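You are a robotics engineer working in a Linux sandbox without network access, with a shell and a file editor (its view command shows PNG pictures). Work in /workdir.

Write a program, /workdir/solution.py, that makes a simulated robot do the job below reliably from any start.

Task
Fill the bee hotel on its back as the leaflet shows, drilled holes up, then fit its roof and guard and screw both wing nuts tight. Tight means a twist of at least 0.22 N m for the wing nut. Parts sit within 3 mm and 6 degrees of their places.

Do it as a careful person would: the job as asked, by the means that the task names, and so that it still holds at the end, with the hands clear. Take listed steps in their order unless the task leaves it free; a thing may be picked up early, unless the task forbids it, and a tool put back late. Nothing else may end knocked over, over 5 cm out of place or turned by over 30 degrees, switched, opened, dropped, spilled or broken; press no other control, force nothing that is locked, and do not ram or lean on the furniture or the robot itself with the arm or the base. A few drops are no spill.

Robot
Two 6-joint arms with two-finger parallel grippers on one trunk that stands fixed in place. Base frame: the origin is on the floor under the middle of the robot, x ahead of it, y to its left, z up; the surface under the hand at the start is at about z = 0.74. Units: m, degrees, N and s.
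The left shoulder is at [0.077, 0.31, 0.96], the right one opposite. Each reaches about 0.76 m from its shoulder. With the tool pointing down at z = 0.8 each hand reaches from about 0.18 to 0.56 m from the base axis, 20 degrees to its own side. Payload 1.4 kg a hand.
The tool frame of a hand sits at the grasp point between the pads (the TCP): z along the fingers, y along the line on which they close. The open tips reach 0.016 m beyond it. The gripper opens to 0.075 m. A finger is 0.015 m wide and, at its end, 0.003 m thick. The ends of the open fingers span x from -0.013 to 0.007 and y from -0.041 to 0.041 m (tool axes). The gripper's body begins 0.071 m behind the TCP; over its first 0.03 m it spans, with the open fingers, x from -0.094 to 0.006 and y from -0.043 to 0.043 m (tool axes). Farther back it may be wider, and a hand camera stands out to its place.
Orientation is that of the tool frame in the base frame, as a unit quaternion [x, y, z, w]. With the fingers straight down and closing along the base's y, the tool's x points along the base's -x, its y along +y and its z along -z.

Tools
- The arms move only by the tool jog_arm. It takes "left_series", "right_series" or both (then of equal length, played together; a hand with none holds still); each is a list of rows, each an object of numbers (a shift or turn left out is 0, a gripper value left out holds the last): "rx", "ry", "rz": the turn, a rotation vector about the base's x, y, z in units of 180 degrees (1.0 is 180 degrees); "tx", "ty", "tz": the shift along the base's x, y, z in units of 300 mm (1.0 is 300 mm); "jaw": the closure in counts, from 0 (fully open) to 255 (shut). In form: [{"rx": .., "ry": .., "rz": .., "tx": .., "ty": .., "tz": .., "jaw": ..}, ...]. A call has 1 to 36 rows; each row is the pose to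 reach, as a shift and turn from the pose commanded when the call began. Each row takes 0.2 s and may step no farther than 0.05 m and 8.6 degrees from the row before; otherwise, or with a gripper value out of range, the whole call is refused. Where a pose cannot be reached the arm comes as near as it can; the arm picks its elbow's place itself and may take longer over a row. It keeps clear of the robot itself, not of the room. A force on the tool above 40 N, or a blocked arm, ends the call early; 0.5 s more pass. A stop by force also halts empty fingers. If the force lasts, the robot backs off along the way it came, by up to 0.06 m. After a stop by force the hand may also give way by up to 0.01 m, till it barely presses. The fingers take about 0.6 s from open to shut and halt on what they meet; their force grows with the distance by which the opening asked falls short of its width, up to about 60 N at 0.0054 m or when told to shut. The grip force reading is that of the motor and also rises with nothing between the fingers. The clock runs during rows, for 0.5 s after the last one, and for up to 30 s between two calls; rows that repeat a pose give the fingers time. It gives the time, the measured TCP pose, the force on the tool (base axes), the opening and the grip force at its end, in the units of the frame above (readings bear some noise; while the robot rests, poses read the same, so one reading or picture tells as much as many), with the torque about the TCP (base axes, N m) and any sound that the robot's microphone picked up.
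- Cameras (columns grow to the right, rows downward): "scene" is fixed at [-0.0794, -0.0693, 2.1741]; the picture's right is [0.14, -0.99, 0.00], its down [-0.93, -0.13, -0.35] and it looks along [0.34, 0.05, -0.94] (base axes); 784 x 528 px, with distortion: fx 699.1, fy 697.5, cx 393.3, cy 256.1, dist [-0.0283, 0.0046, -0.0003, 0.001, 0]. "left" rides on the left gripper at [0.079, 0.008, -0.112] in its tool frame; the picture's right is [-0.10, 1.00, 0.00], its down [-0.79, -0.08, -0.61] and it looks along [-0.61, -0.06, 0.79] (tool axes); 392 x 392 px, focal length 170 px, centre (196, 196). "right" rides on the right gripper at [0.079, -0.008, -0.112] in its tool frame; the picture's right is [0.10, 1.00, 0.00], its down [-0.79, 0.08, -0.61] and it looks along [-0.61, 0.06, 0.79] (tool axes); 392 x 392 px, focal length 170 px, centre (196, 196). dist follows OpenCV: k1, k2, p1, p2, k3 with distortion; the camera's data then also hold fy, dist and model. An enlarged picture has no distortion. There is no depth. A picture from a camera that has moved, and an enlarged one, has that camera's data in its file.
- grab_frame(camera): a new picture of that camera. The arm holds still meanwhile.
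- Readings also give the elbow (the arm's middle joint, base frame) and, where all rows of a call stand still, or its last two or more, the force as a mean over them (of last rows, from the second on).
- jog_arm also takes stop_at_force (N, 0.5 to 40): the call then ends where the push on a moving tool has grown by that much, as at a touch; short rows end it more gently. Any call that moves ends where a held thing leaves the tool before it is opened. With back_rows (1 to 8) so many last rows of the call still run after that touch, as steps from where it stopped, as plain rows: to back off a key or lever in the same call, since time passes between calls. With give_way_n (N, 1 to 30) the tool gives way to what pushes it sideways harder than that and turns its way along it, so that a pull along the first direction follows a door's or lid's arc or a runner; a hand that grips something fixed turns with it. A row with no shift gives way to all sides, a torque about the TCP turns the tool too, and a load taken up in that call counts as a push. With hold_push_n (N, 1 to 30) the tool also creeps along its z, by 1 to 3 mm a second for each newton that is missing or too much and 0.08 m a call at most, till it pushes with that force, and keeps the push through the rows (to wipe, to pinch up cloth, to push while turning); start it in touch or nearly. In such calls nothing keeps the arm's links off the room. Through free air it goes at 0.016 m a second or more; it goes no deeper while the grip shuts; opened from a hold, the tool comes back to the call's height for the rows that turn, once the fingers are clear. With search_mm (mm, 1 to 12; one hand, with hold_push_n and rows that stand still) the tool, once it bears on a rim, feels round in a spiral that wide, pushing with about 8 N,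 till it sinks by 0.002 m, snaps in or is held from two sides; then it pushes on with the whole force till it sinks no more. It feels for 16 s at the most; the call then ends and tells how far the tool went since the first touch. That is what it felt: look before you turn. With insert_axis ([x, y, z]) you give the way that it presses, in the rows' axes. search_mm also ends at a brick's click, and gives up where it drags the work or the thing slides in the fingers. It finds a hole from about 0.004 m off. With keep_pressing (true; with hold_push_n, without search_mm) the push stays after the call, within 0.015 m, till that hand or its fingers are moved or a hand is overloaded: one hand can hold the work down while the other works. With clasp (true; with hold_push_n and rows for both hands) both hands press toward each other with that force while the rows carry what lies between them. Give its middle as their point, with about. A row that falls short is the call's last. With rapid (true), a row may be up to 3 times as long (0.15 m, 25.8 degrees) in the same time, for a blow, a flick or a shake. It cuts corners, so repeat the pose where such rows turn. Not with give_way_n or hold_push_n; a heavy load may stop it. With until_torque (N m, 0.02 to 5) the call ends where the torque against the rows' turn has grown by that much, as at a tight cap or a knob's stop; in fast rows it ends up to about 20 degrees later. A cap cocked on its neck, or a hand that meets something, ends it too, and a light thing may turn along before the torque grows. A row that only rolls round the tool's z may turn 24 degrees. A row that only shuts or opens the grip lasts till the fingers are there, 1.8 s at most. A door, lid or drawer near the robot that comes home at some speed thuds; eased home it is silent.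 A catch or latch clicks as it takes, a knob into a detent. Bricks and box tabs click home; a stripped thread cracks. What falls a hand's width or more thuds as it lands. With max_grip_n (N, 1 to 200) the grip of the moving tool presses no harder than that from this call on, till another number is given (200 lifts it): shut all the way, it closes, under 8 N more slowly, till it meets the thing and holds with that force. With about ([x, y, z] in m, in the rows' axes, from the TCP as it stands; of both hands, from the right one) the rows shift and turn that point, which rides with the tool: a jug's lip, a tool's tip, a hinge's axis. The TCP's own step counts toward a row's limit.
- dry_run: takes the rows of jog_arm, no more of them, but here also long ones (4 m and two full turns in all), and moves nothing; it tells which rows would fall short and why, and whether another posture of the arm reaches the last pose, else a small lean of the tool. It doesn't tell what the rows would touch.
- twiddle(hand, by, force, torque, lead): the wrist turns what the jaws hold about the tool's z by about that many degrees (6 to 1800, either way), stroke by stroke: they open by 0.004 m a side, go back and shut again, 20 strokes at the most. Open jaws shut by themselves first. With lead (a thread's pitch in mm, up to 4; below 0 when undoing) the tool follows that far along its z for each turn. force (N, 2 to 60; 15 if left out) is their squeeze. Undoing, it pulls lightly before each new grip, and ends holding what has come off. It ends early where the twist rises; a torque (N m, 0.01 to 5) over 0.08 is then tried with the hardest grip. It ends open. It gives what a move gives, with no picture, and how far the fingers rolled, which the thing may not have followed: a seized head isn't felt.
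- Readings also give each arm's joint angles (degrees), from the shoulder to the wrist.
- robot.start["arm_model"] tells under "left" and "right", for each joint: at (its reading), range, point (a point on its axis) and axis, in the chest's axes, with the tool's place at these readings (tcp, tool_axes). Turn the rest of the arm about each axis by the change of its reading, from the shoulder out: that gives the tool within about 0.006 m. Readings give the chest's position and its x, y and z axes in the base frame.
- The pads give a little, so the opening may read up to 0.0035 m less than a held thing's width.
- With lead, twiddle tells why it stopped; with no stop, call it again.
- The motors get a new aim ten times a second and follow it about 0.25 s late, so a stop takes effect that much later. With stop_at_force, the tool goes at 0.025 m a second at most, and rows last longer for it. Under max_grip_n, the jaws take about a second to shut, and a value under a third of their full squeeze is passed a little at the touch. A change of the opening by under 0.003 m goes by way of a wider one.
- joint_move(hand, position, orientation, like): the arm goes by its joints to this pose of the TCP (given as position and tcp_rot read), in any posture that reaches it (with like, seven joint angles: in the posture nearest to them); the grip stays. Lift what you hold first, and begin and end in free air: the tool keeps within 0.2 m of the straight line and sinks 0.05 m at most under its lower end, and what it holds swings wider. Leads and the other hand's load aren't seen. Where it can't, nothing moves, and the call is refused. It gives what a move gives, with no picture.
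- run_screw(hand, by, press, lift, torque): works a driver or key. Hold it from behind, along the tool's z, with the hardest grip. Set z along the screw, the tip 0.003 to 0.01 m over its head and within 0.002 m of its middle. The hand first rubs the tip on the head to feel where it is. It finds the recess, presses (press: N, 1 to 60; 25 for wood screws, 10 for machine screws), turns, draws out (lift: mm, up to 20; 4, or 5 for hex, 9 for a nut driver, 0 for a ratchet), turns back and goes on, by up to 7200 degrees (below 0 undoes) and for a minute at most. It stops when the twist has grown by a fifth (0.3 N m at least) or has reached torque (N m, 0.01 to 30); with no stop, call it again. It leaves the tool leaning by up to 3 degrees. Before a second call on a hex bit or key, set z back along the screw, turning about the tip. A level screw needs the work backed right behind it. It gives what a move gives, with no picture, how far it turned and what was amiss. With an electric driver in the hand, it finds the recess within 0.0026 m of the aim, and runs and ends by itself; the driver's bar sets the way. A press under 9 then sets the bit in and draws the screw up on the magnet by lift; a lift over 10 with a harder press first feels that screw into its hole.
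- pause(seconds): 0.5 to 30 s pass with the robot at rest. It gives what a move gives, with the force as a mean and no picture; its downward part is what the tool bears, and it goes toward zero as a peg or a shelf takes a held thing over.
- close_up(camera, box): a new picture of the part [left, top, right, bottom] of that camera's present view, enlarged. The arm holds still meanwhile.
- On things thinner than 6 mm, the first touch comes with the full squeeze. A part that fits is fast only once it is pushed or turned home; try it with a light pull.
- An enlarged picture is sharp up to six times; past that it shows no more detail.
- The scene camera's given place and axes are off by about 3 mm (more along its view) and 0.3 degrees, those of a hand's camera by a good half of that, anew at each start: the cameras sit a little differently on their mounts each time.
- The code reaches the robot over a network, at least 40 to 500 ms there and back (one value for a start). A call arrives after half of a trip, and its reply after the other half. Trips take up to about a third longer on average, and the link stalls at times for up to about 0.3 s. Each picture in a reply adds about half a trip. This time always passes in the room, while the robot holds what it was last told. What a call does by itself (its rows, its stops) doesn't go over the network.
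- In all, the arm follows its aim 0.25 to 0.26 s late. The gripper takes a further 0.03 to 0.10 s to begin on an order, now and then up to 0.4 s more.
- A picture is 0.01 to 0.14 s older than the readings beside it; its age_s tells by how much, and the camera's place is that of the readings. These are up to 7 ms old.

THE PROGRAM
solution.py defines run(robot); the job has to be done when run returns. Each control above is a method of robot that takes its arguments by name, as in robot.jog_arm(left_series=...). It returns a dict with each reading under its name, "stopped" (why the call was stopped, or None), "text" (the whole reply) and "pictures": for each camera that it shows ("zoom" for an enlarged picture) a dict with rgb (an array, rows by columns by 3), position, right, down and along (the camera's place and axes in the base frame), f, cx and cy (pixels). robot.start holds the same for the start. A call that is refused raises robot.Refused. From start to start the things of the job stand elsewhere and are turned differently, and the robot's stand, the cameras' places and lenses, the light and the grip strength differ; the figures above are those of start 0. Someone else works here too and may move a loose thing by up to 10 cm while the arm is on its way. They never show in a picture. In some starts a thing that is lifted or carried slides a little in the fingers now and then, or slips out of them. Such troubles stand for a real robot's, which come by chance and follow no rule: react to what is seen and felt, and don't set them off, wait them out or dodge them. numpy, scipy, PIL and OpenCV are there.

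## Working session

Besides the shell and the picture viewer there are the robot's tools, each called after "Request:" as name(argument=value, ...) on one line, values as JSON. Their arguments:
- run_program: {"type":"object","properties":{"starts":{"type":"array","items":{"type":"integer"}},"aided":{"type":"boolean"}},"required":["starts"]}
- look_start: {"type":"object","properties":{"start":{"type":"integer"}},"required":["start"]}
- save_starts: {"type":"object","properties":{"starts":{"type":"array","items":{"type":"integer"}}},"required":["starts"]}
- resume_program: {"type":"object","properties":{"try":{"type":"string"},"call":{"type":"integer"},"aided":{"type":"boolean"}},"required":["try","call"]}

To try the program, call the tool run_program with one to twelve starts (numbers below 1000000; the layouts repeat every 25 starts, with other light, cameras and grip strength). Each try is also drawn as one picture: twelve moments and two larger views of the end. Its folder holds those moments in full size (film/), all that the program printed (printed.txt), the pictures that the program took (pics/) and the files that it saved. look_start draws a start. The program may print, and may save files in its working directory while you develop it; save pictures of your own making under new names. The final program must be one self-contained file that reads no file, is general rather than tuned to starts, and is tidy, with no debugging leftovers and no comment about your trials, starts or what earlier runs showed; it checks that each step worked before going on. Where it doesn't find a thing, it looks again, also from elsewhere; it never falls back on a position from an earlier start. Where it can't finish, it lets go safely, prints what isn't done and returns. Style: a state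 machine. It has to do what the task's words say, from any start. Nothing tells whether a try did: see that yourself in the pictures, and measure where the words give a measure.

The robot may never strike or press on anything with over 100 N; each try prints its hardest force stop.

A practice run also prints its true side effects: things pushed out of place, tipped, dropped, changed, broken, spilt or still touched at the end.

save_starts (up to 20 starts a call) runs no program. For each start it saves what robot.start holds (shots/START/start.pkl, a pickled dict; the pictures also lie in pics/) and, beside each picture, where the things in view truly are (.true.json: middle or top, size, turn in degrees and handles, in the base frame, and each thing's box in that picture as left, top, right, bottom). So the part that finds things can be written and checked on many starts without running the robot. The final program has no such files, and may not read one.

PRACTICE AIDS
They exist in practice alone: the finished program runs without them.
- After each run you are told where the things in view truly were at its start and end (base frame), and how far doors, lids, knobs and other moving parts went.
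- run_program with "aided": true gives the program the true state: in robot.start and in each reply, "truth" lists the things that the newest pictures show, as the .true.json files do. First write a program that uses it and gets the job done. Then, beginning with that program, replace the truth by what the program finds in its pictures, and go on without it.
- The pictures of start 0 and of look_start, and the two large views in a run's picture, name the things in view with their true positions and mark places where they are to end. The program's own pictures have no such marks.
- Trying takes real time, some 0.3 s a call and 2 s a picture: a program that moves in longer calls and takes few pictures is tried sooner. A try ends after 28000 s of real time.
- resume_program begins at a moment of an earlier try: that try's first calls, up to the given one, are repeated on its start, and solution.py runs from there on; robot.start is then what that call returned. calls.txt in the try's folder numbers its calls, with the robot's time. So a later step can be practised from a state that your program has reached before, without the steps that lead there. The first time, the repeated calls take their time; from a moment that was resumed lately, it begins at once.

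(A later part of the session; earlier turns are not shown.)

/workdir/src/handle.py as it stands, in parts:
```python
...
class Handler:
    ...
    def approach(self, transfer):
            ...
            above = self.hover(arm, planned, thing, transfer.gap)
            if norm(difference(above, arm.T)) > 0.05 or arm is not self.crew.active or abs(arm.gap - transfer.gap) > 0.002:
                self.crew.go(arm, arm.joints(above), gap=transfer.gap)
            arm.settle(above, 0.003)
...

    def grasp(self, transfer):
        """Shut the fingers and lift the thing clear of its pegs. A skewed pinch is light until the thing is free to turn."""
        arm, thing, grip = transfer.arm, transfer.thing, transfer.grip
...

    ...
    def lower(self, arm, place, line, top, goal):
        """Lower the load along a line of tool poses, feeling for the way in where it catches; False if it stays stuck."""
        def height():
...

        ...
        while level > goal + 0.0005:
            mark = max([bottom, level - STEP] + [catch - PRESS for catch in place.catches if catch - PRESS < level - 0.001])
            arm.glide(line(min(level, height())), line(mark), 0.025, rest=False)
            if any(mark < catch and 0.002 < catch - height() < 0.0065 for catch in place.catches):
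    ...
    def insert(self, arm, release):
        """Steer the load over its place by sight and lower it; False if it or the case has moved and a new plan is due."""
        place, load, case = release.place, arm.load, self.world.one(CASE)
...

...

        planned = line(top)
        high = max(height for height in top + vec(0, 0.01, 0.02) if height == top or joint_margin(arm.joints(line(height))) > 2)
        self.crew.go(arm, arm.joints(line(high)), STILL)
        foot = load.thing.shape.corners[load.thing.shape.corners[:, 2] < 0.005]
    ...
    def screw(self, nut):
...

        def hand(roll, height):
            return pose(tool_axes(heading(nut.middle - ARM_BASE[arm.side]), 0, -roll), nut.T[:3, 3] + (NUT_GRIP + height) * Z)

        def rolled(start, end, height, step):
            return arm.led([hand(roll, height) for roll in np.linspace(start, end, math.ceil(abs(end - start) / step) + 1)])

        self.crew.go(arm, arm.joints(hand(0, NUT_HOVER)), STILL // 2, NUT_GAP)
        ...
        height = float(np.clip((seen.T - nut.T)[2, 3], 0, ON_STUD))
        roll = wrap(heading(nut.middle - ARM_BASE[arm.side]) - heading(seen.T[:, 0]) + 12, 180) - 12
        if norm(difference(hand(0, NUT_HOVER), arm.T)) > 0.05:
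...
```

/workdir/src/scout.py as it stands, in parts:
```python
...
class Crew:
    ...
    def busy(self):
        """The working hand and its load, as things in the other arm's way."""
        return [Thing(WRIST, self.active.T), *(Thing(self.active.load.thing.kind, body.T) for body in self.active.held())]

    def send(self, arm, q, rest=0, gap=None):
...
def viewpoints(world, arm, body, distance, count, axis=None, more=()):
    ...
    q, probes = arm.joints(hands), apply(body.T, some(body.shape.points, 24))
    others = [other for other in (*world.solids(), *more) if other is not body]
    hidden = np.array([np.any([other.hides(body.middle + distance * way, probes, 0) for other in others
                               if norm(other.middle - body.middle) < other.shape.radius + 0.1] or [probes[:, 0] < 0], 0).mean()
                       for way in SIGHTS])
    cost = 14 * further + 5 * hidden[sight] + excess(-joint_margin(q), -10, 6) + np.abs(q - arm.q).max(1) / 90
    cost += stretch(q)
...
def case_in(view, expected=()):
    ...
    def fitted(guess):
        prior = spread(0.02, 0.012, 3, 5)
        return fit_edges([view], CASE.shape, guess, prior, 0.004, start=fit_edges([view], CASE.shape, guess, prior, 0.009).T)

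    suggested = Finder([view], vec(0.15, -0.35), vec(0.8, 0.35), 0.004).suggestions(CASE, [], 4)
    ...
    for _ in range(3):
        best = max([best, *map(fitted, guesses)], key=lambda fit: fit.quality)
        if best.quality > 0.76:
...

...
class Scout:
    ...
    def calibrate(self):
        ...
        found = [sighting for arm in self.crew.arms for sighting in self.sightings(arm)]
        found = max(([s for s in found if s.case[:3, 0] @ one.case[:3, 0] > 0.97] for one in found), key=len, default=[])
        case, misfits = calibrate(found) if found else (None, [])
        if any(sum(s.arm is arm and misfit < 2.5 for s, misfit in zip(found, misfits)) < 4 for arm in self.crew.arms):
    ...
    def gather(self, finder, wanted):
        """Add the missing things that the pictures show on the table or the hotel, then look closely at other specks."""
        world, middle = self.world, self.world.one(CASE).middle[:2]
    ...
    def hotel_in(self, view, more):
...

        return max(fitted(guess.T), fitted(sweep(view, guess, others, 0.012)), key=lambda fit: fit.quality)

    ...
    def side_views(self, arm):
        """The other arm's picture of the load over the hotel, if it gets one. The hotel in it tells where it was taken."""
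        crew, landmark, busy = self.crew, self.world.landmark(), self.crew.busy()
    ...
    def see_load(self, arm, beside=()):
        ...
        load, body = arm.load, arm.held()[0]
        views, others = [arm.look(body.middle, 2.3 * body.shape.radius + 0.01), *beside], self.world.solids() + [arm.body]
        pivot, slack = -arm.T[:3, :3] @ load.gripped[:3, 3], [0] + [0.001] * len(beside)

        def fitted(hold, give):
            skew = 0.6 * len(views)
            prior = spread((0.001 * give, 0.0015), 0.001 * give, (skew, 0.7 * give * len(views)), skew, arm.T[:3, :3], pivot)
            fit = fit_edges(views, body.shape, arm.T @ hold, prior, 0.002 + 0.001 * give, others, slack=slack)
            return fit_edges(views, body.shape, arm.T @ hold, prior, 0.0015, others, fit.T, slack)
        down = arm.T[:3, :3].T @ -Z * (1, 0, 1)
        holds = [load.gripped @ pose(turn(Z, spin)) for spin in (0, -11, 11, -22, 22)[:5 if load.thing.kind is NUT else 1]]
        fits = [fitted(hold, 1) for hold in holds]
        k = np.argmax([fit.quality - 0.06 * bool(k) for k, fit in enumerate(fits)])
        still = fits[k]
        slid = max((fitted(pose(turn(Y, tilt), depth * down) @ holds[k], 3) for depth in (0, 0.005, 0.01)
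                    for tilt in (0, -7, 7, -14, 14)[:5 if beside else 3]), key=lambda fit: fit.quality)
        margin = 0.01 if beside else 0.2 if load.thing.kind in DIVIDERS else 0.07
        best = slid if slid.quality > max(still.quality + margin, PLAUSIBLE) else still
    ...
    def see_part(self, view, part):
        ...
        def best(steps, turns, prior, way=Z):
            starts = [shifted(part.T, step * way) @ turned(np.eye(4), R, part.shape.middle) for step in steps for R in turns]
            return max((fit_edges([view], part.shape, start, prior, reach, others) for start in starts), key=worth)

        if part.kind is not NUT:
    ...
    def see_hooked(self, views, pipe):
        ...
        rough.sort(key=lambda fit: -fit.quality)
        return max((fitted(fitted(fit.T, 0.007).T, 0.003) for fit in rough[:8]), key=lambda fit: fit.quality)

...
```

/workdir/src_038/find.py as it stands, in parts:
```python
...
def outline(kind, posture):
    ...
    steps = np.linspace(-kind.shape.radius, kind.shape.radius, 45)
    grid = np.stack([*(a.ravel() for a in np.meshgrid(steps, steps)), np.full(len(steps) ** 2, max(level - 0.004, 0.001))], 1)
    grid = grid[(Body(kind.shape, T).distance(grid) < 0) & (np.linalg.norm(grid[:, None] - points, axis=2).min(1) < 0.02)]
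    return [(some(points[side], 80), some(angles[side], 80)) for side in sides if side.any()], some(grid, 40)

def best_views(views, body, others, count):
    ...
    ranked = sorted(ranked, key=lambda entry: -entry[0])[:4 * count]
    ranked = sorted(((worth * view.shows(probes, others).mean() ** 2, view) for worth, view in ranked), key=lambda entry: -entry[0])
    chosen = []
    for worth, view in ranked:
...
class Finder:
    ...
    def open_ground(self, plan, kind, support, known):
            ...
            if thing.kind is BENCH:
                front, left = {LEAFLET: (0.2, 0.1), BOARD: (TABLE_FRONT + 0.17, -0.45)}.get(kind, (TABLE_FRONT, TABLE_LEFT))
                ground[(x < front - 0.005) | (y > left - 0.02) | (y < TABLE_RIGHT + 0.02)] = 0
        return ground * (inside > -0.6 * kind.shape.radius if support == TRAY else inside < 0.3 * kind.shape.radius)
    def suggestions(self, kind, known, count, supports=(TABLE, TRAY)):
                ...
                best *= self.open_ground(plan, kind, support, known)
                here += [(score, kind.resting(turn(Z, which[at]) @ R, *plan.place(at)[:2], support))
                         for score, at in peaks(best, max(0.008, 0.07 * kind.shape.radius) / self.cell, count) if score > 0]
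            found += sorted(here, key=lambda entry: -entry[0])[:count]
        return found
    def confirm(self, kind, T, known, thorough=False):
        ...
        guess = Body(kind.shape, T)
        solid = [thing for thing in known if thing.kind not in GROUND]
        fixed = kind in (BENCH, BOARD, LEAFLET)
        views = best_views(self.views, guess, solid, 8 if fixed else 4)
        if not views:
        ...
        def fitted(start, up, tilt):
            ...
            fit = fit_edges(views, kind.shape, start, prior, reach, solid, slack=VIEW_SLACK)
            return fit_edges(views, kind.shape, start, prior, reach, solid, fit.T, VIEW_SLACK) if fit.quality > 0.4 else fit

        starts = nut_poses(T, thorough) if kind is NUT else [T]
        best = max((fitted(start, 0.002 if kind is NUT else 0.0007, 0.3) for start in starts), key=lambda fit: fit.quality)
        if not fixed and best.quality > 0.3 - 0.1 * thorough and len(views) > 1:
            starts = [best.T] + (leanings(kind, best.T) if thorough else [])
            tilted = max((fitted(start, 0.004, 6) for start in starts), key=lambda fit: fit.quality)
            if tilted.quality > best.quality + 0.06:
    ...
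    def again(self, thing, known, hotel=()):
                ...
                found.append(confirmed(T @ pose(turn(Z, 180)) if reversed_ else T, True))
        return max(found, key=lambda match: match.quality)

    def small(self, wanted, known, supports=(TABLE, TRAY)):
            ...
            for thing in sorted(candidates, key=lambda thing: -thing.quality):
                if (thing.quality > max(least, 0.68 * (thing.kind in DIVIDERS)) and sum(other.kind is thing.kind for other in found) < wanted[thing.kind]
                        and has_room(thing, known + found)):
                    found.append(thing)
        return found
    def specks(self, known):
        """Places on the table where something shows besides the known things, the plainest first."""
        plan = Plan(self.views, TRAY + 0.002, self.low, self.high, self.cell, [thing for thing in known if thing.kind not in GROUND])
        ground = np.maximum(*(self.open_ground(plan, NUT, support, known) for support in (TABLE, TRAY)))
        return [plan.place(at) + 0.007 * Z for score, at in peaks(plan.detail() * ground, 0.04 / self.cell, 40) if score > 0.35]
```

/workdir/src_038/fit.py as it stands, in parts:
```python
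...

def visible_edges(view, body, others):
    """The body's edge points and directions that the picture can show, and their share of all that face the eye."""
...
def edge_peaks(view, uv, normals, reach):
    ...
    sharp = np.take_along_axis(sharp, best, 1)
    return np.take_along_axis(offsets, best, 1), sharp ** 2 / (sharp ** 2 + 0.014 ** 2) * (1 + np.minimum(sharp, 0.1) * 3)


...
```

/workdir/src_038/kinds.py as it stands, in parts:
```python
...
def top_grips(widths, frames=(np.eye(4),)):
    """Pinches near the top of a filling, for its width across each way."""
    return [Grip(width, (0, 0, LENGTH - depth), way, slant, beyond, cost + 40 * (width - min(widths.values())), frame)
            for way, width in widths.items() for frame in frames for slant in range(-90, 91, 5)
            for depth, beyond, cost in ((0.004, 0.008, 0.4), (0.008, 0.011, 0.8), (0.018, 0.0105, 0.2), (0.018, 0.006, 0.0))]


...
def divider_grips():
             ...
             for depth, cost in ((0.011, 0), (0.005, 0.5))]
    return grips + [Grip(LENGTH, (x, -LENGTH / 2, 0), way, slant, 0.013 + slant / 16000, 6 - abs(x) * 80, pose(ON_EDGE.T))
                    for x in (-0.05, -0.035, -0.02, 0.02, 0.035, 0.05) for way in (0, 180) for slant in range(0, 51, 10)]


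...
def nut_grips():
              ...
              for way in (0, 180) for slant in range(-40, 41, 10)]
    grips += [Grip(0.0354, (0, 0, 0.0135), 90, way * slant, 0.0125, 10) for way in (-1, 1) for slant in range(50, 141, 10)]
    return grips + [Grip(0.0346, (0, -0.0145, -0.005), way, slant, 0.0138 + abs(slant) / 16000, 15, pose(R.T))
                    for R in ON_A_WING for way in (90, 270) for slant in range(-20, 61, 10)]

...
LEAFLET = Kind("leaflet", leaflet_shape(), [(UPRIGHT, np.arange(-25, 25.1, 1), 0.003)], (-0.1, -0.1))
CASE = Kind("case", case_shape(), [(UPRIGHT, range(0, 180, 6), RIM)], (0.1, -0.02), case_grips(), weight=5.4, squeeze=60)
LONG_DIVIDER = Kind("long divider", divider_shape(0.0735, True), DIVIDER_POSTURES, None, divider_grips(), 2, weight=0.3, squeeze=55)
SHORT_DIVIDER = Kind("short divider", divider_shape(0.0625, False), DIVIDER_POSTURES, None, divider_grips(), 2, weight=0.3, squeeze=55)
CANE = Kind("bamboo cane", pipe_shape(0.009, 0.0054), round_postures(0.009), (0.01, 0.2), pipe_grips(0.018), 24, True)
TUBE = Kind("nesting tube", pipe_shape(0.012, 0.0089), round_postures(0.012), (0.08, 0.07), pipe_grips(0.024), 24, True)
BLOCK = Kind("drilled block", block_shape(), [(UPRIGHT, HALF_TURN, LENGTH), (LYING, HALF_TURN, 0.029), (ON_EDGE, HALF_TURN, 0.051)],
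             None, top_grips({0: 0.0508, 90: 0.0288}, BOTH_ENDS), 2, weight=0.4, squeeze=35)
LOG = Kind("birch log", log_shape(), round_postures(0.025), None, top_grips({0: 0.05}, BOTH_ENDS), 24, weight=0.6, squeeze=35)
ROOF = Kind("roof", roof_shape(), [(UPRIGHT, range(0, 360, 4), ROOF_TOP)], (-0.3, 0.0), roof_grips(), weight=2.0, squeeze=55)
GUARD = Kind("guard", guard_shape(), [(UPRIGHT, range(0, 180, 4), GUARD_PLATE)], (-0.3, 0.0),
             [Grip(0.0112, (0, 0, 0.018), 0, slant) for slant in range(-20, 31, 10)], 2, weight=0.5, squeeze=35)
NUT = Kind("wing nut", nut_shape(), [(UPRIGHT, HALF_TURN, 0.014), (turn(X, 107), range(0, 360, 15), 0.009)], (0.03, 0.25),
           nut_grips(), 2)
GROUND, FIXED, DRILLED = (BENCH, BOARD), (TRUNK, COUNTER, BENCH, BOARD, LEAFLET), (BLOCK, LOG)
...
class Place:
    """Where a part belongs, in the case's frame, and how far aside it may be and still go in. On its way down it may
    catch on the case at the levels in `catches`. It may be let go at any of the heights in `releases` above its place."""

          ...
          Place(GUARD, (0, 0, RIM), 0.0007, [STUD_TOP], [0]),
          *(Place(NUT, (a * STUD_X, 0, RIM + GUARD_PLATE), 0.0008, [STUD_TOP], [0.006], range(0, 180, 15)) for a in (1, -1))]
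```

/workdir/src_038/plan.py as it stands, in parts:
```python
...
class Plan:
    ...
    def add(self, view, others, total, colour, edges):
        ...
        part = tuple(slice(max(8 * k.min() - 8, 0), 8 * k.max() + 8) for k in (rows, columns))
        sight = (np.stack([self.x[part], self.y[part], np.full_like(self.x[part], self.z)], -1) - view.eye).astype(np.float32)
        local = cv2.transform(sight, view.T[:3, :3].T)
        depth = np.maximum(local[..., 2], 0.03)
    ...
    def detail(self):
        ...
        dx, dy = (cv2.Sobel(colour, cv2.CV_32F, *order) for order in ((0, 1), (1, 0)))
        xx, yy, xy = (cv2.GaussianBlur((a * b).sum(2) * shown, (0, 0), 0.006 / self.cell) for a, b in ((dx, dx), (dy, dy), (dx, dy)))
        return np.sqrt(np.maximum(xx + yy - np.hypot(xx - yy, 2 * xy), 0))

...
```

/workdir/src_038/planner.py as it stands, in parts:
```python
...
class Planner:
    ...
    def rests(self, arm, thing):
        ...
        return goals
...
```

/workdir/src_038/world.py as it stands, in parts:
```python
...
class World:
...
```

```bash
cd /workdir; cat exp/sub.py; sed -n 55,62p src/shape.py; sed -n 92,97p src/things.py; sed -n 120,126p src/things.py; sed -n 150,166p src/things.py; grep -n -A6 "def on_level" src/cam.py; grep -n -A5 "def angle_between" src/geom.py; head -12 exp/devrun.py; grep -l "on_level" exp/*.py | tr '\n' ' '; cat exp/build.py
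```

```text
def sub(f,*pairs):
    f='/workdir/'+f; s=open(f).read()
    for a,b in zip(pairs[::2],pairs[1::2]):
        assert s.count(a)>=1,(f,a)
        s=s.replace(a,b)
    open(f,'w').write(s)
    def spheres(self):
        """Its outer corners and balls that fill it, as rows of x, y, z and radius."""
        step = max(0.008, self.radius / 7)
        low, high = self.corners.min(0), self.corners.max(0)
        axes = [np.linspace(a + min(step, b - a) / 2, b - min(step, b - a) / 2, round((b - a) / step + 0.5)) for a, b in zip(low, high)]
        grid = np.stack(np.meshgrid(*axes), -1).reshape(-1, 3)
        grid = grid[self.distance(grid) < 0]
        balls = np.column_stack([grid, np.minimum((grid - low).min(1), (high - grid).min(1)).clip(0, step / 2)])
    outer, inner, bar = (0.0868, 0.0719), (0.0712, 0.0602), 0.009
    for z in (0, GUARD_PLATE):
        s.path([(a * outer[0], b * outer[1]) for a, b in ((1, 1), (-1, 1), (-1, -1), (1, -1), (1, 1))], z)
        for b in (-1, 1):
            s.path([(a * inner[0], b * y) for a, y in ((1, bar), (-1, bar), (-1, inner[1]), (1, inner[1]), (1, bar))], z)
    for a in (-1, 1):
def tray_shape():
    s = Shape(0.006)
    s.box(-TRAY_HALF[0], TRAY_HALF[0], -TRAY_HALF[1], TRAY_HALF[1], 0, TRAY - TABLE)
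    for x, radius, row in ((-0.119, 0.004, np.arange(-0.121, 0.12, 0.048)), (-0.053, 0.007, np.arange(-0.063, 0.12, 0.058))):
        for y in row:
            s.cylinder(x, y, radius, 0.008, 0.018)
            s.ring(x, y, 0.018, radius)
    return s


FINGER = ((0.016, -0.005, 0.0045, 0.0022), (-0.015, -0.029, 0.007, 0.0068), (-0.06, -0.08, 0.009, 0.024))


@functools.lru_cache(None)
def hand_shape(gap_mm):
    """The fingers, each a thin tip on a thick root, and the gripper's body, in the tool frame."""
    s = Shape()
    for side in (-1, 1):
        for pair in zip(FINGER, FINGER[1:]):
            s.solid([(x, side * (gap_mm / 2000 + y), z) for z, x0, x1, thick in pair for x in (x0, x1) for y in (0, thick)])
    root = gap_mm / 2000 + 0.0245
    s.box(-0.094, 0.009, -root, root, -0.075, -0.061, False)
    s.box(-0.094, 0.006, -0.043, 0.043, -0.093, -0.071, False)
    s.box(-0.09, -0.009, -0.034, 0.034, -0.2, -0.093, False)
61:    def on_level(self, uv, z):
62-        d = self.rays(uv)
63-        return self.eye + d * ((z - self.eye[2]) / d[..., 2])[..., None]
64-
65-    def across(self, points, tangents):
66-        """Pixels of edge points, the edges' normals there, and pixels along these per metre of a point's shift."""
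67-        uv = self.project(points)
55:def angle_between(a, b):
56-    return math.degrees(math.atan2(norm(cross(a, b)), float(np.dot(a, b))))
57-
58-
59-def heading(v):
60-    return math.degrees(math.atan2(v[1], v[0]))
# development wrapper: logs, overlays, state pickles, resume
import os; os.environ['OMP_NUM_THREADS']='1'; os.environ['OPENBLAS_NUM_THREADS']='1'
import sys; sys.path[:0]=['/workdir/src','/workdir/exp']
import pickle,time,glob,fcntl,traceback,functools
import job as J, scout as S, handle as H, kinds as K, arm as A, find as F, planner as P, fit as FT
from job import *
from rec import Rec,calls
cv2.setNumThreads(1); np.set_printoptions(precision=1,suppress=True,linewidth=200)
KINDS={k.name:k for k in vars(K).values() if isinstance(k,Kind)}
OBJ={('kind',n):k for n,k in KINDS.items()}; OBJ.update({('shape',n):k.shape for n,k in KINDS.items()}); OBJ.update({('place',i):p for i,p in enumerate(PLACES)})
IDS={id(o):k for k,o in OBJ.items()}
class Pk(pickle.Pickler):
exp/nut_id.py exp/oldcam.py """Concatenate src/*.py into one self-contained file."""
import re,sys,ast,collections
PARTS=[('geom','Geometry'),('kin','Kinematics'),('shape','Shapes'),('things','Models of the things, in metres'),('kinds','Kinds of things, their grips and their places'),
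       ('cam','Pictures'),('fit','Fitting shapes to pictures'),('plan','Plan views'),('find','Finding things'),('arm','The arms'),('calib','Calibration'),
       ('world','The room on the table'),('planner','Choosing arm, grip and goal'),('scout','Looking'),('handle','Handling'),('job','The job')]
out=open('/workdir/src/head.txt').read().rstrip('\n')+'\n'
for name,title in PARTS:
    s=open('/workdir/src/%s.py'%name).read()
    s=re.sub(r'(?m)^(from \S+ import .*|import .*)\n','',s).strip('\n')
    out+='\n\n# '+'-'*4+' '+title+' '+'-'*(112-len(title))+'\n\n'+('\n' if s.startswith(('def ','class ','@')) else '')+s+'\n'
tree=ast.parse(out); names=collections.Counter()
for n in tree.body:
    if isinstance(n,(ast.FunctionDef,ast.ClassDef)): names[n.name]+=1
    elif isinstance(n,ast.Assign):
        for t in n.targets:
            for e in ast.walk(t):
                if isinstance(e,ast.Name): names[e.id]+=1
print('twice:',[k for k,v in names.items() if v>1])
used=collections.Counter(n.id for n in ast.walk(tree) if isinstance(n,ast.Name) and isinstance(n.ctx,ast.Load)); attrs={n.attr for n in ast.walk(tree) if isinstance(n,ast.Attribute) and isinstance(n.ctx,ast.Load)}
print('unused:',[k for k in names if not used[k] and k!='run'],[c.name+'.'+f.name for c in tree.body if isinstance(c,ast.ClassDef) and c.name!='Job' for f in c.body if isinstance(f,ast.FunctionDef) and f.name not in attrs and f.name[:2]!='__'])
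print('lines',out.count('\n'),'long',sum(len(l)>120 for l in out.split('\n')))
open(sys.argv[1] if len(sys.argv)>1 else '/workdir/final.py','w').write(out)
```

```bash
cd /workdir; python exp/build.py /tmp/before.py >/dev/null; cat > /tmp/tidy.py <<'EOF'
import sys; sys.path[:0]=['/workdir/exp']
from sub import sub
sub('src/cam.py','''    def on_level(self, uv, z):
        d = self.rays(uv)
        return self.eye + d * ((z - self.eye[2]) / d[..., 2])[..., None]

''','')
sub('src/geom.py','''def angle_between(a, b):
    return math.degrees(math.atan2(norm(cross(a, b)), float(np.dot(a, b))))


''','')
sub('exp/devrun.py','cv2.setNumThreads(1);','def angle_between(a,b): return math.degrees(math.atan2(norm(cross(a,b)),float(np.dot(a,b))))\ncv2.setNumThreads(1);')
sub('src/find.py',
'''    grid = np.stack([*(a.ravel() for a in np.meshgrid(steps, steps)), np.full(len(steps) ** 2, max(level - 0.004, 0.001))], 1)
    grid = grid[(Body(kind.shape, T).distance(grid) < 0) & (np.linalg.norm(grid[:, None] - points, axis=2).min(1) < 0.02)]
''','''    grid = np.array([(x, y, max(level - 0.004, 0.001)) for y in steps for x in steps])
    near = np.linalg.norm(grid[:, None] - points, axis=2).min(1) < 0.02
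    grid = grid[near & (Body(kind.shape, T).distance(grid) < 0)]
''',
'''    ranked = sorted(((worth * view.shows(probes, others).mean() ** 2, view) for worth, view in ranked), key=lambda entry: -entry[0])
''','''    ranked = [(worth * view.shows(probes, others).mean() ** 2, view) for worth, view in ranked]
    ranked.sort(key=lambda entry: -entry[0])
''',
'''                front, left = {LEAFLET: (0.2, 0.1), BOARD: (TABLE_FRONT + 0.17, -0.45)}.get(kind, (TABLE_FRONT, TABLE_LEFT))
''','''                limits = {LEAFLET: (0.2, 0.1), BOARD: (TABLE_FRONT + 0.17, -0.45)}
                front, left = limits.get(kind, (TABLE_FRONT, TABLE_LEFT))
''',
'''                here += [(score, kind.resting(turn(Z, which[at]) @ R, *plan.place(at)[:2], support))
                         for score, at in peaks(best, max(0.008, 0.07 * kind.shape.radius) / self.cell, count) if score > 0]
''','''                apart = max(0.008, 0.07 * kind.shape.radius) / self.cell
                here += [(score, kind.resting(turn(Z, which[at]) @ R, *plan.place(at)[:2], support))
                         for score, at in peaks(best, apart, count) if score > 0]
''',
'''            return fit_edges(views, kind.shape, start, prior, reach, solid, fit.T, VIEW_SLACK) if fit.quality > 0.4 else fit
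''','''            if fit.quality > 0.4:
                fit = fit_edges(views, kind.shape, start, prior, reach, solid, fit.T, VIEW_SLACK)
            return fit
''',
'''        best = max((fitted(start, 0.002 if kind is NUT else 0.0007, 0.3) for start in starts), key=lambda fit: fit.quality)
''','''        best = best_fit(fitted(start, 0.002 if kind is NUT else 0.0007, 0.3) for start in starts)
''',
'''max((fitted(start, 0.004, 6) for start in starts), key=lambda fit: fit.quality)''','''best_fit(fitted(start, 0.004, 6) for start in starts)''',
'''max(found, key=lambda match: match.quality)''','''best_fit(found)''',
'''                if (thing.quality > max(least, 0.68 * (thing.kind in DIVIDERS)) and sum(other.kind is thing.kind for other in found) < wanted[thing.kind]
                        and has_room(thing, known + found)):
''','''                clear = thing.quality > max(least, 0.68 * (thing.kind in DIVIDERS))
                needed = sum(other.kind is thing.kind for other in found) < wanted[thing.kind]
                if clear and needed and has_room(thing, known + found):
''',
'''        plan = Plan(self.views, TRAY + 0.002, self.low, self.high, self.cell, [thing for thing in known if thing.kind not in GROUND])
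''','''        solid = [thing for thing in known if thing.kind not in GROUND]
        plan = Plan(self.views, TRAY + 0.002, self.low, self.high, self.cell, solid)
''',
'''        return [plan.place(at) + 0.007 * Z for score, at in peaks(plan.detail() * ground, 0.04 / self.cell, 40) if score > 0.35]
''','''        found = peaks(plan.detail() * ground, 0.04 / self.cell, 40)
        return [plan.place(at) + 0.007 * Z for score, at in found if score > 0.35]
''')
sub('src/fit.py',
'''    return np.take_along_axis(offsets, best, 1), sharp ** 2 / (sharp ** 2 + 0.014 ** 2) * (1 + np.minimum(sharp, 0.1) * 3)
''','''    weights = sharp ** 2 / (sharp ** 2 + 0.014 ** 2) * (1 + np.minimum(sharp, 0.1) * 3)
    return np.take_along_axis(offsets, best, 1), weights
''',
'''def visible_edges(''','''def best_fit(fits):
    return max(fits, key=lambda fit: fit.quality)


def visible_edges(''')
sub('src/handle.py',
'''            if norm(difference(above, arm.T)) > 0.05 or arm is not self.crew.active or abs(arm.gap - transfer.gap) > 0.002:
''','''            far = norm(difference(above, arm.T)) > 0.05
            if far or arm is not self.crew.active or abs(arm.gap - transfer.gap) > 0.002:
''',
'''"""Shut the fingers and lift the thing clear of its pegs. A skewed pinch is light until the thing is free to turn."""''',
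'''"""Shut the fingers and lift the thing off its pegs. A skewed pinch stays light till the thing can turn."""''',
'''"""Lower the load along a line of tool poses, feeling for the way in where it catches; False if it stays stuck."""''',
'''"""Lower the load along a line of tool poses, feeling its way in where it catches; False if it stays stuck."""''',
'''            mark = max([bottom, level - STEP] + [catch - PRESS for catch in place.catches if catch - PRESS < level - 0.001])
''','''            stops = [catch - PRESS for catch in place.catches if catch - PRESS < level - 0.001]
            mark = max(bottom, level - STEP, *stops)
''',
'''"""Steer the load over its place by sight and lower it; False if it or the case has moved and a new plan is due."""''',
'''"""Steer the load over its place by sight and lower it; False if something has moved and a new plan is due."""''',
'''        high = max(height for height in top + vec(0, 0.01, 0.02) if height == top or joint_margin(arm.joints(line(height))) > 2)
''','''        high = max([top] + [height for height in top + vec(0.01, 0.02) if joint_margin(arm.joints(line(height))) > 2])
''',
'''            return pose(tool_axes(heading(nut.middle - ARM_BASE[arm.side]), 0, -roll), nut.T[:3, 3] + (NUT_GRIP + height) * Z)
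''','''            return pose(tool_axes(azimuth(), 0, -roll), nut.T[:3, 3] + (NUT_GRIP + height) * Z)
''',
'''        def hand(roll, height):
''','''        def azimuth():
            return heading(nut.middle - ARM_BASE[arm.side])

        def hand(roll, height):
''',
'wrap(heading(nut.middle - ARM_BASE[arm.side]) -','wrap(azimuth() -',
'''            return arm.led([hand(roll, height) for roll in np.linspace(start, end, math.ceil(abs(end - start) / step) + 1)])
''','''            rolls = np.linspace(start, end, math.ceil(abs(end - start) / step) + 1)
            return arm.led([hand(roll, height) for roll in rolls])
''')
sub('src/kinds.py',
'''    """Pinches near the top of a filling, for its width across each way."""
''','''    """Pinches near the top of a filling, for its width across each way."""
    depths = ((0.004, 0.008, 0.4), (0.008, 0.011, 0.8), (0.018, 0.0105, 0.2), (0.018, 0.006, 0.0))
''',
'''            for depth, beyond, cost in ((0.004, 0.008, 0.4), (0.008, 0.011, 0.8), (0.018, 0.0105, 0.2), (0.018, 0.006, 0.0))]
''','''            for depth, beyond, cost in depths]
''',
'''    return grips + [Grip(LENGTH, (x, -LENGTH / 2, 0), way, slant, 0.013 + slant / 16000, 6 - abs(x) * 80, pose(ON_EDGE.T))
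                    for x in (-0.05, -0.035, -0.02, 0.02, 0.035, 0.05) for way in (0, 180) for slant in range(0, 51, 10)]
''','''    flat = [Grip(LENGTH, (x, -LENGTH / 2, 0), way, slant, 0.013 + slant / 16000, 6 - abs(x) * 80, pose(ON_EDGE.T))
            for x in (-0.05, -0.035, -0.02, 0.02, 0.035, 0.05) for way in (0, 180) for slant in range(0, 51, 10)]
    return grips + flat
''',
'''    grips += [Grip(0.0354, (0, 0, 0.0135), 90, way * slant, 0.0125, 10) for way in (-1, 1) for slant in range(50, 141, 10)]
''','''    grips += [Grip(0.0354, (0, 0, 0.0135), 90, way * slant, 0.0125, 10)
              for way in (-1, 1) for slant in range(50, 141, 10)]
''',
'''(0.1, -0.02), case_grips(), weight=5.4, squeeze=60)''','''(0.1, -0.02), case_grips(),
            weight=5.4, squeeze=60)''',
'''divider_shape(0.0735, True), DIVIDER_POSTURES, None, divider_grips(), 2, weight''','''divider_shape(0.0735, True), DIVIDER_POSTURES, None, divider_grips(), 2,
                    weight''',
'''divider_shape(0.0625, False), DIVIDER_POSTURES, None, divider_grips(), 2, weight''','''divider_shape(0.0625, False), DIVIDER_POSTURES, None, divider_grips(), 2,
                     weight''',
'''block_shape(), [(UPRIGHT, HALF_TURN, LENGTH), (LYING''','''block_shape(),
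             [(UPRIGHT, HALF_TURN, LENGTH), (LYING''',
'''top_grips({0: 0.05}, BOTH_ENDS), 24, weight''','''top_grips({0: 0.05}, BOTH_ENDS), 24,
           weight''',
'''roof_grips(), weight=2.0''','''roof_grips(),
            weight=2.0''',
'''range(0, 360, 15), 0.009)], (0.03, 0.25),
           nut_grips(), 2)''','''range(0, 360, 15), 0.009)],
           (0.03, 0.25), nut_grips(), 2)''',
'''    catch on the case at the levels in `catches`. It may be let go at any of the heights in `releases` above its place."""''',
'''    catch on the case at the levels in `catches`. It may be let go at the heights in `releases` above its place."""''',
'''[0.006], range(0, 180, 15)) for a in (1, -1))]''','''[0.006], range(0, 180, 15))
            for a in (1, -1))]''')
sub('src/plan.py',
'''        sight = (np.stack([self.x[part], self.y[part], np.full_like(self.x[part], self.z)], -1) - view.eye).astype(np.float32)
''','''        x, y = self.x[part], self.y[part]
        sight = (np.stack([x, y, np.full_like(x, self.z)], -1) - view.eye).astype(np.float32)
''',
'''(0, 0), 0.006 / self.cell) for a, b in ((dx, dx), (dy, dy), (dx, dy)))''','''(0, 0), 0.006 / self.cell)
                      for a, b in ((dx, dx), (dy, dy), (dx, dy)))''')
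sub('src/planner.py',
'''2.5 * REGRIP_COST) for R, _, _ in kind.postures[1:] for same''','''2.5 * REGRIP_COST)
                 for R, _, _ in kind.postures[1:] for same''',
'''        for postures in (standing, lying):
            radius = max((np.linalg.norm(((kind.shape.corners - kind.shape.middle) @ R.T)[:, :2], axis=1).max()
                          for R, _, _ in postures), default=0)
            for spot, spot_cost in self.world.spots(arm, thing, min(radius, SMALL), 6 if radius < SMALL else 40) if postures else ():
''','''        for postures in filter(None, (standing, lying)):
            radius = max(np.linalg.norm(((kind.shape.corners - kind.shape.middle) @ R.T)[:, :2], axis=1).max()
                         for R, _, _ in postures)
            for spot, spot_cost in self.world.spots(arm, thing, min(radius, SMALL), 6 if radius < SMALL else 40):
''',
'''            room[:, :len(others)] += FAR_OFF * np.array([other.kind in GROUND for other in others]) * (room[:, :len(others)] > 0)
''','''            ground = np.array([other.kind in GROUND for other in others] + [False] * len(self.world.reserved))
            room += FAR_OFF * ground * (room > 0)
''',
'''"""For each pose of the case, the strain of bringing the roof there; it is too large to be set down on the way."""''',
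'''"""For each pose of the case, the strain of bringing the roof there in one move."""''',
'''                crowding, blockers = self.world.crowding(hands[k].reshape(-1, 4, 4)[chosen], arm.spheres(gap), self.world.without(), thing)
''','''                poses = hands[k].reshape(-1, 4, 4)[chosen]
                crowding, blockers = self.world.crowding(poses, arm.spheres(gap), self.world.without(), thing)
''',
'''"""How one arm passes its load to the other: the load's pose in the air, the new grip and that hand's pose on it."""''',
'''"""How one arm passes its load to the other: its pose in the air, the new grip and that hand's pose on it."""''',
'''        grips = [(grip, same @ grip.T) for grip in kind.grips if grip.width < giver.load.width for same in kind.symmetries]
''','''        narrower = [grip for grip in kind.grips if grip.width < giver.load.width]
        grips = [(grip, same @ grip.T) for grip in narrower for same in kind.symmetries]
''',
'''        room = gaps(hands, taker.spheres(PASSING_GAP), [Body(WRIST.shape, hold), Body(giver.body.shape, hold)], 0.04).min(1)
        costs = effort(giver, poses @ hold)[:, None] + effort(taker, poses[:, None] @ hands) + excess(-room, -0.04, 0.01)
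        costs += self.shunned(poses[:, None] @ hands) + [grip.cost for grip, _ in grips]
''','''        giving = [Body(WRIST.shape, hold), Body(giver.body.shape, hold)]
        room = gaps(hands, taker.spheres(PASSING_GAP), giving, 0.04).min(1)
        costs = effort(giver, poses @ hold)[:, None] + effort(taker, poses[:, None] @ hands)
        costs += excess(-room, -0.04, 0.01) + self.shunned(poses[:, None] @ hands) + [grip.cost for grip, _ in grips]
''')
sub('src/scout.py',
'''        return [Thing(WRIST, self.active.T), *(Thing(self.active.load.thing.kind, body.T) for body in self.active.held())]
''','''        arm = self.active
        return [Thing(WRIST, arm.T), *(Thing(arm.load.thing.kind, body.T) for body in arm.held())]
''',
'''    others = [other for other in (*world.solids(), *more) if other is not body]
    hidden = np.array([np.any([other.hides(body.middle + distance * way, probes, 0) for other in others
                               if norm(other.middle - body.middle) < other.shape.radius + 0.1] or [probes[:, 0] < 0], 0).mean()
                       for way in SIGHTS])
''','''    others = [other for other in (*world.solids(), *more)
              if other is not body and norm(other.middle - body.middle) < other.shape.radius + 0.1]
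    hidden = np.array([np.any([other.hides(body.middle + distance * way, probes, 0) for other in others], 0).mean()
                       for way in SIGHTS])
''',
'''        return fit_edges([view], CASE.shape, guess, prior, 0.004, start=fit_edges([view], CASE.shape, guess, prior, 0.009).T)
''','''        rough = fit_edges([view], CASE.shape, guess, prior, 0.009)
        return fit_edges([view], CASE.shape, guess, prior, 0.004, start=rough.T)
''',
'''max([best, *map(fitted, guesses)], key=lambda fit: fit.quality)''','''best_fit([best, *map(fitted, guesses)])''',
'''        found = max(([s for s in found if s.case[:3, 0] @ one.case[:3, 0] > 0.97] for one in found), key=len, default=[])
''','''        agreeing = ([s for s in found if s.case[:3, 0] @ one.case[:3, 0] > 0.97] for one in found)
        found = max(agreeing, key=len, default=[])
''',
'''"""Add the missing things that the pictures show on the table or the hotel, then look closely at other specks."""''',
'''"""Add the missing things that show on the table or the hotel, then look closely at other specks."""''',
'''"""The other arm's picture of the load over the hotel, if it gets one. The hotel in it tells where it was taken."""''',
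'''"""The other arm's picture of the load over the hotel, if it gets one; the hotel tells where it was taken."""''',
'''        views, others = [arm.look(body.middle, 2.3 * body.shape.radius + 0.01), *beside], self.world.solids() + [arm.body]
''','''        views = [arm.look(body.middle, 2.3 * body.shape.radius + 0.01), *beside]
        others = self.world.solids() + [arm.body]
''',
'''            skew = 0.6 * len(views)
            prior = spread((0.001 * give, 0.0015), 0.001 * give, (skew, 0.7 * give * len(views)), skew, arm.T[:3, :3], pivot)
''','''            skew, swing = 0.6 * len(views), 0.7 * give * len(views)
            prior = spread((0.001 * give, 0.0015), 0.001 * give, (skew, swing), skew, arm.T[:3, :3], pivot)
''',
'''        holds = [load.gripped @ pose(turn(Z, spin)) for spin in (0, -11, 11, -22, 22)[:5 if load.thing.kind is NUT else 1]]
''','''        spins = (0, -11, 11, -22, 22) if load.thing.kind is NUT else (0,)
        holds = [load.gripped @ pose(turn(Z, spin)) for spin in spins]
''',
'''        slid = max((fitted(pose(turn(Y, tilt), depth * down) @ holds[k], 3) for depth in (0, 0.005, 0.01)
                    for tilt in (0, -7, 7, -14, 14)[:5 if beside else 3]), key=lambda fit: fit.quality)
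''','''        slid = best_fit(fitted(pose(turn(Y, tilt), depth * down) @ holds[k], 3) for depth in (0, 0.005, 0.01)
                        for tilt in (0, -7, 7, -14, 14)[:5 if beside else 3])
''',
'''            starts = [shifted(part.T, step * way) @ turned(np.eye(4), R, part.shape.middle) for step in steps for R in turns]
''','''            starts = [shifted(part.T, step * way) @ turned(np.eye(4), R, part.shape.middle)
                      for step in steps for R in turns]
''',
'''max(fitted(guess.T), fitted(sweep(view, guess, others, 0.012)), key=lambda fit: fit.quality)''','''best_fit([fitted(guess.T), fitted(sweep(view, guess, others, 0.012))])''',
'''max((fitted(fitted(fit.T, 0.007).T, 0.003) for fit in rough[:8]), key=lambda fit: fit.quality)''','''best_fit(fitted(fitted(fit.T, 0.007).T, 0.003) for fit in rough[:8])''')
sub('src/shape.py',
'''round((b - a) / step + 0.5)) for a, b in zip(low, high)]''','''round((b - a) / step + 0.5))
                for a, b in zip(low, high)]''')
sub('src/things.py',
'''            s.path([(a * inner[0], b * y) for a, y in ((1, bar), (-1, bar), (-1, inner[1]), (1, inner[1]), (1, bar))], z)
''','''            window = ((1, bar), (-1, bar), (-1, inner[1]), (1, inner[1]), (1, bar))
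            s.path([(a * inner[0], b * y) for a, y in window], z)
''',
'''    for x, radius, row in ((-0.119, 0.004, np.arange(-0.121, 0.12, 0.048)), (-0.053, 0.007, np.arange(-0.063, 0.12, 0.058))):
        for y in row:
''','''    for x, radius, first, step in ((-0.119, 0.004, -0.121, 0.048), (-0.053, 0.007, -0.063, 0.058)):
        for y in np.arange(first, 0.12, step):
''',
'''z) for z, x0, x1, thick in pair for x in (x0, x1) for y in (0, thick)])''','''z)
                     for z, x0, x1, thick in pair for x in (x0, x1) for y in (0, thick)])''')
sub('src/world.py',
'''other.seat is not None or other is target for other in others] + [True])''','''other.seat is not None or other is target
                          for other in others] + [True])''',
'''"""Level, free places in easy reach of the arm where a thing of this radius can be set down, with their costs."""''',
'''"""Level, free places in the arm's easy reach where a thing of this radius can be set down, with their costs."""''',
'''        keep = (np.abs(away - 0.41) < 0.17) & (np.minimum(x - TABLE_FRONT, np.minimum(TABLE_LEFT - y, y - TABLE_RIGHT)) > radius + 0.03)
''','''        inside = np.min([x - TABLE_FRONT, TABLE_LEFT - y, y - TABLE_RIGHT], 0)
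        keep = (np.abs(away - 0.41) < 0.17) & (inside > radius + 0.03)
''',
'''        disc = np.array([(a, b, PROBE + 0.001, PROBE) for a in steps for b in steps if math.hypot(a, b) < radius + PROBE])
''','''        disc = np.array([(a, b, PROBE + 0.001, PROBE)
                         for a in steps for b in steps if math.hypot(a, b) < radius + PROBE])
''',
'''"""Corners of a way for the arm to these joint angles: up, across above everything, and down. None if there is none."""''',
'''"""Corners of a way to these joint angles: up, across above everything, and down. None if there is none."""''',
'''        middle = arm.station(0.3, -MIRROR[arm.side] * heading(arm.tool((arm.q + goal) / 2)[:3, 3] - ARM_BASE[arm.side]), 20, 1.12)
''','''        halfway = heading(arm.tool((arm.q + goal) / 2)[:3, 3] - ARM_BASE[arm.side])
        middle = arm.station(0.3, -MIRROR[arm.side] * halfway, 20, 1.12)
''',
'''                needed = [min(0.018, room[0, k] - 0.002, room[-1, k] - 0.002) if other.kind in (*FIXED, WRIST) else 0.018
                          for k, other in enumerate(others)]
''','''                needed = [min(0.018, at_ends - 0.002) if other.kind in (*FIXED, WRIST) else 0.018
                          for at_ends, other in zip(room[[0, -1]].min(0), others)]
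''')
EOF
python /tmp/tidy.py && python exp/build.py; awk 'length>120{print FILENAME":"FNR": "$0}' src/*.py; python -c "
import numpy as np
print(np.any([],0).mean())"; grep -n "rays" src/*.py; cat src/arm.py
```

```text
twice: []
unused: [] []
lines 3030 long 0
0.0
src/cam.py:37:        far = self.eye + 0.3 * self.rays(np.stack([u.ravel(), v.ravel()], 1))
src/cam.py:57:    def rays(self, uv):
from kin import *
from plan import *
import contextlib

FRICTION_BAND, BACKLASH = vec(0.27, 0.4, 0.3, 0.3, 0.25, 0.22), 0.12
ROW_SHIFT, ROW_TURN, ROW_TIME, MOST_ROWS = 0.047, math.radians(8.2), 0.2, 36
STIFFNESS = np.radians([80, 80, 80, 10, 10, 5])
SHAKES = np.outer([1.2, -1, 0.8, -0.65, 0.5, -0.4, 0.3, -0.2, 0, 0, 0, 0], [0.6, 1, -1, 1, 0.7, 0.7])
FULL_GAP, HEAVY = 0.075, 1.0
NO_PUSH = np.zeros(6)


class Setback(Exception):
    """A step did not work."""


class Slip(Setback):
    """What the hand held has left it."""


class Load:
    """A thing in the hand: its pose in the tool frame as gripped and as last seen, its width, and the weight borne."""

    def __init__(self, thing, T, width):
        self.thing, self.gripped, self.T, self.width, self.weight = thing, T, T, width, thing.kind.weight
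        self.misfits = 0


def wrist_play(q):
    """The hand's weight takes up the play of the fourth joint."""
    return np.multiply.outer(0.27 * np.tanh((179 - q[..., 1:4].sum(-1)) / 7), np.eye(6)[3])


def row_cost(A, B):
    """How many rows of the greatest length lie between two poses."""
    d = difference(B, A)
    return max(norm(d[:3]) / ROW_SHIFT, norm(d[3:]) / ROW_TURN, 1e-6)


def joint_steps(corners):
    """The joint angles at every few degrees along a way."""
    steps = [np.array(corners[0], float)]
    for a, b in zip(corners, corners[1:]):
        steps += list(np.linspace(a, b, int(np.abs(b - a).max() / 3) + 2)[1:])
    return steps


class Arm:
    """One arm: its readings, its calibration, its moves and its camera."""

    def __init__(self, robot, side):
        self.robot, self.side = robot, side
        self.offsets, self.shift, self.mount = np.zeros(6), np.zeros(3), np.zeros(6)
        self.q = self.wood = self.load = None
        self.sag, self.stops, self.synced = np.zeros(6), 0, 0
        self.read(robot.start)
        self.aim = self.q.copy()
        self.lens = robot.start["pictures"][side]
        self.camera = inv(forward(side, self.q)) @ camera_pose(self.lens)

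    def follow(self, motors):
        """Take over new motor angles; the first link trails its motor by the backlash."""
        first = motors[0] if self.q is None else np.clip(self.q[0], motors[0] - BACKLASH, motors[0] + BACKLASH)
        self.q = vec(first, *motors[1:])

    def read(self, reply):
        side = self.side
        q = np.array(reply[side + "_joint angles"], float)[[0, 1, 3, 4, 5, 6]]
        scale = np.repeat([1 / 0.0002, 1 / 0.001], 3)
        miss = difference(pose(quat_matrix(reply[side + "_tcp_rot"]), reply[side + "_position"]), forward(side, q))
        J = jacobian(side, q) * scale[:, None]
        self.follow(q + np.degrees(np.linalg.solve(J.T @ J + np.eye(6) / 0.0007 ** 2, J.T @ (miss * scale))))
        self.gap = reply[side + "_finger_gap"]
        self.reply = reply

    @property
    def T(self):
        """Where the tool truly is."""
        return self.tool(self.q)

    @property
    def body(self):
        return Body(hand_shape(round(self.gap * 1000)), self.T)

    def tool(self, q):
        return shifted(forward(self.side, q + self.offsets + wrist_play(q + self.offsets)), self.shift)

    def joints(self, T):
        """The joint readings at which the tool is truly at T."""
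        q = inverse(self.side, shifted(T, -self.shift))
        return q - wrist_play(q) - self.offsets

    def look(self, point=None, size=None):
        """A new picture: the whole view, or an enlarged one that spans `size` metres around the point."""
        if point is None:
            return self.view(self.robot.grab_frame(camera=self.side)["pictures"][self.side])
        local = apply(inv(self.T @ nudged(self.camera, self.mount)), point)
        scale, width = self.lens["f"] / max(local[2], 0.02), len(self.lens["rgb"])
        half = np.clip(scale * size / 2, width / 12, width / 2)
        u, v = np.clip(scale * local[:2] + (self.lens["cx"], self.lens["cy"]), half, width - half)
        return self.crop([u - half, v - half, u + half, v + half])

    def crop(self, box):
        return self.view(self.robot.close_up(camera=self.side, box=[float(b) for b in box])["pictures"]["zoom"])

    def view(self, data):
        motors = inverse(self.side, camera_pose(data) @ inv(self.camera))
        if np.isfinite(motors).all():
            self.follow(motors)
        view = View(data, self.T @ nudged(self.camera, self.mount), self.body, self.wood)
        self.wood = view.wood
        return view

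    def spheres(self, gap=None):
        return hand_spheres(round(1000 * (self.gap if gap is None else gap)), -MIRROR[self.side])

    def outline(self, gap=None):
        """Balls that fill the hand and its load, in the tool frame."""
        load = [placed(self.load.T, self.load.thing.shape.spheres)] if self.load else []
        return np.vstack([self.spheres(gap), *load])

    def held(self):
        return [Body(self.load.thing.shape, self.T @ self.load.T)] if self.load else []

    def station(self, radius, azimuth, lean, height):
        """Joint angles that put the camera at this distance from the shoulder's axis, `azimuth` to the outer side."""
        R = tool_axes(-MIRROR[self.side] * azimuth, lean)
        eye = ARM_BASE[self.side] * (1, 1, 0) + turn(Z, -MIRROR[self.side] * azimuth) @ vec(radius, 0, height)
        q = self.joints(pose(R, eye - R @ self.camera[:3, 3]))
        if not q[2] > WELL_BENT:
            return self.station(radius - 0.01, azimuth, lean, height)
        return np.clip(q, JOINT_LOW + 1, JOINT_HIGH - 1)

    def command(self, q, push=NO_PUSH, bearing=0.0):
        """What to ask of the soft joints so that they rest at q and exert the push (force, torque).

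        They carry the load, or let it press on its support with `bearing` newtons."""
        if self.load is not None:
            lever = forward(self.side, q)[:3, :3] @ apply(self.load.T, self.load.thing.shape.middle)
            push = push + (self.load.weight - bearing) * np.append(Z, cross(lever, Z))
        return q + self.sag + (jacobian(self.side, q).T @ push / STIFFNESS if push.any() else 0)

    def play(self, path, gap=None, **options):
        """Command these joint angles row by row; False if the twist asked for ended the move."""
        if not np.isfinite(path).all():
            raise Setback("the way is out of reach")
        corners, path = [self.aim] + list(np.clip(path, JOINT_LOW, JOINT_HIGH)), []
        for a, b in zip(corners, corners[1:]):
            rows = row_cost(forward(self.side, a), forward(self.side, b)) / (2.9 if options.get("rapid") else 1.02)
            path += list(np.linspace(a, b, int(rows) + 2)[1:])
        for first in range(0, len(path), MOST_ROWS):
            part, start = path[first:first + MOST_ROWS], forward(self.side, self.aim)
            steps = [difference(forward(self.side, q), start) / np.repeat([0.3, math.pi], 3) for q in part]
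            rows = [dict(zip(("tx", "ty", "tz", "rx", "ry", "rz"), map(float, step))) for step in steps]
            if gap is not None:
                rows = [dict(row, jaw=int(np.clip(round(255 * (1 - gap / FULL_GAP)), 0, 255))) for row in rows]
            self.read(self.robot.jog_arm(**{self.side + "_series": rows}, **options))
            stop = self.reply["stopped"] or next((key for key in self.reply if "out of reach" in key), None)
            self.aim = self.q.copy() if stop else part[-1]
            self.stops += bool(stop)
            if stop and "until_torque" in options and "torque grew" in stop:
                return False
            self.check_load(stop)
            if stop:
                raise Setback(stop)
        return True

    def check_load(self, doubt):
        if self.load is not None and doubt:
            self.read(self.robot.pause(seconds=1.5))
        if self.load is not None and self.gap < self.load.width - 0.006:
            raise Slip(f"the {self.load.thing.kind.name} left the fingers")

    def jump(self, q):
        """Go by the joints; afterwards the commanded pose is known exactly."""
        T, like = forward(self.side, q), np.insert(q, 2, 0).tolist()
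        self.read(self.robot.joint_move(hand=self.side, position=T[:3, 3].tolist(),
                                        orientation=matrix_quat(T[:3, :3]).tolist(), like=like))
        self.aim = np.array(q)

    def sync(self, stops):
        """A stop of either arm leaves the commanded pose in doubt, so after new ones it is set afresh."""
        if stops > self.synced:
            with contextlib.suppress(self.robot.Refused):
                self.jump(self.command(self.q))
                self.synced = stops

    def timed(self, corners, speed=1.0):
        """Rows from the present command through these joint angles that start and end gently."""
        fine = joint_steps([self.aim] + list(corners))
        poses = [forward(self.side, q) for q in fine]
        cost = np.cumsum([0] + [row_cost(a, b) for a, b in zip(poses, poses[1:])]) / speed
        count = 1
        while True:
            pace = np.minimum(np.minimum(np.arange(count) + 1, count - np.arange(count)) / 3, 1)
            if pace.sum() >= cost[-1]:
                break
            count += 1
        marks = np.cumsum(pace) / pace.sum() * cost[-1]
        return list(np.stack([np.interp(marks, cost, joint) for joint in np.transpose(fine)], 1))

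    def travel(self, corners, rest=0, gap=None):
        """Swing through these joint angles, and wait for `rest` rows at the last."""
        aims = [self.command(q) for q in corners]
        aims[-1] += FRICTION_BAND * np.sign(aims[-1] - ([self.aim] + aims)[-2])
        heavy = self.load is not None and self.load.weight > HEAVY
        self.play(self.timed(aims, 0.5 if heavy else 1.0) + aims[-1:] * rest, gap)

    def settle(self, T, tolerance, tries=2):
        """Bring the tool to T: a fading shake works the joints out of their friction, and what remains is learnt."""
        q = self.joints(T)
        for _ in range(tries):
            aim = self.command(q)
            self.play(self.timed([aim]) + list(aim + SHAKES))
            miss = norm((self.T - T)[:3, 3])
            self.sag = np.clip(self.sag + (q - self.q) * (0.9 if miss > 0.003 else 0.5), -2.5, 2.5)
            if miss < tolerance:
                break

    def glide(self, A, B, speed, rest=True):
        """Move the tool straight from A to B, leading it by the joints' friction; at rest the lead is dropped."""
        d = difference(B, A)
        count = max(2, math.ceil(max(norm(d[:3]), 0.15 * norm(d[3:])) / speed / ROW_TIME))
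        line = self.joints(np.array([between(A, B, s) for s in np.linspace(0, 1, count + 1)]))
        if not np.isfinite(line).all():
            raise Setback("the way is out of reach")
        lead = FRICTION_BAND * np.clip((line[-1] - line[0]) / 0.4, -1, 1)
        path = [self.command(q) + lead for q in line[1:]]
        self.play(path + path[-1:] * 2 + ([path[-1] - lead] if rest else []))

    def led(self, poses, bearing=0.0):
        """Rows through these tool poses that lead each joint by its friction."""
        line = self.joints(np.array(poses))
        return [self.command(q, bearing=bearing) + FRICTION_BAND * np.clip((q - last) / 0.2, -1, 1)
                for last, q in zip(line, line[1:])]

    def wiggle(self, T, bearing, radius, swings, rounds):
        """Let the load bear down, and swing it out from T and back while going round, rocking about the vertical."""
        def aside(s):
            way = vec(math.cos(rounds * s), math.sin(rounds * s), 0, 0, 0, 3 * math.sin(15 * s))
            return nudged(T, radius * math.sin(swings * s) * way)

        self.play(self.led([aside(s) for s in np.linspace(0, math.pi, MOST_ROWS + 1)], bearing))

    def push(self, force, twist=0.0):
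        """Press down and twist clockwise from where the tool is, without forcing it sideways."""
        aim = self.command(self.q, vec(0, 0, -force, 0, 0, -twist))
        self.play(self.timed([aim], 0.3) + [aim] * 2)

    def take(self, load):
        self.load = load
        if load.weight > HEAVY:
            self.push(0)

    def open(self, gap):
        """Open the fingers; if they meet something on the way, ease them back so that they don't cling to it."""
        self.load, before = None, self.gap
        self.play([self.aim], gap)
        if self.gap < gap - 0.0015:
            self.play([self.aim], max(self.gap - 0.002, (before + self.gap) / 2))

    def shut(self, force):
        self.play([self.aim], 0.0, max_grip_n=force)
```

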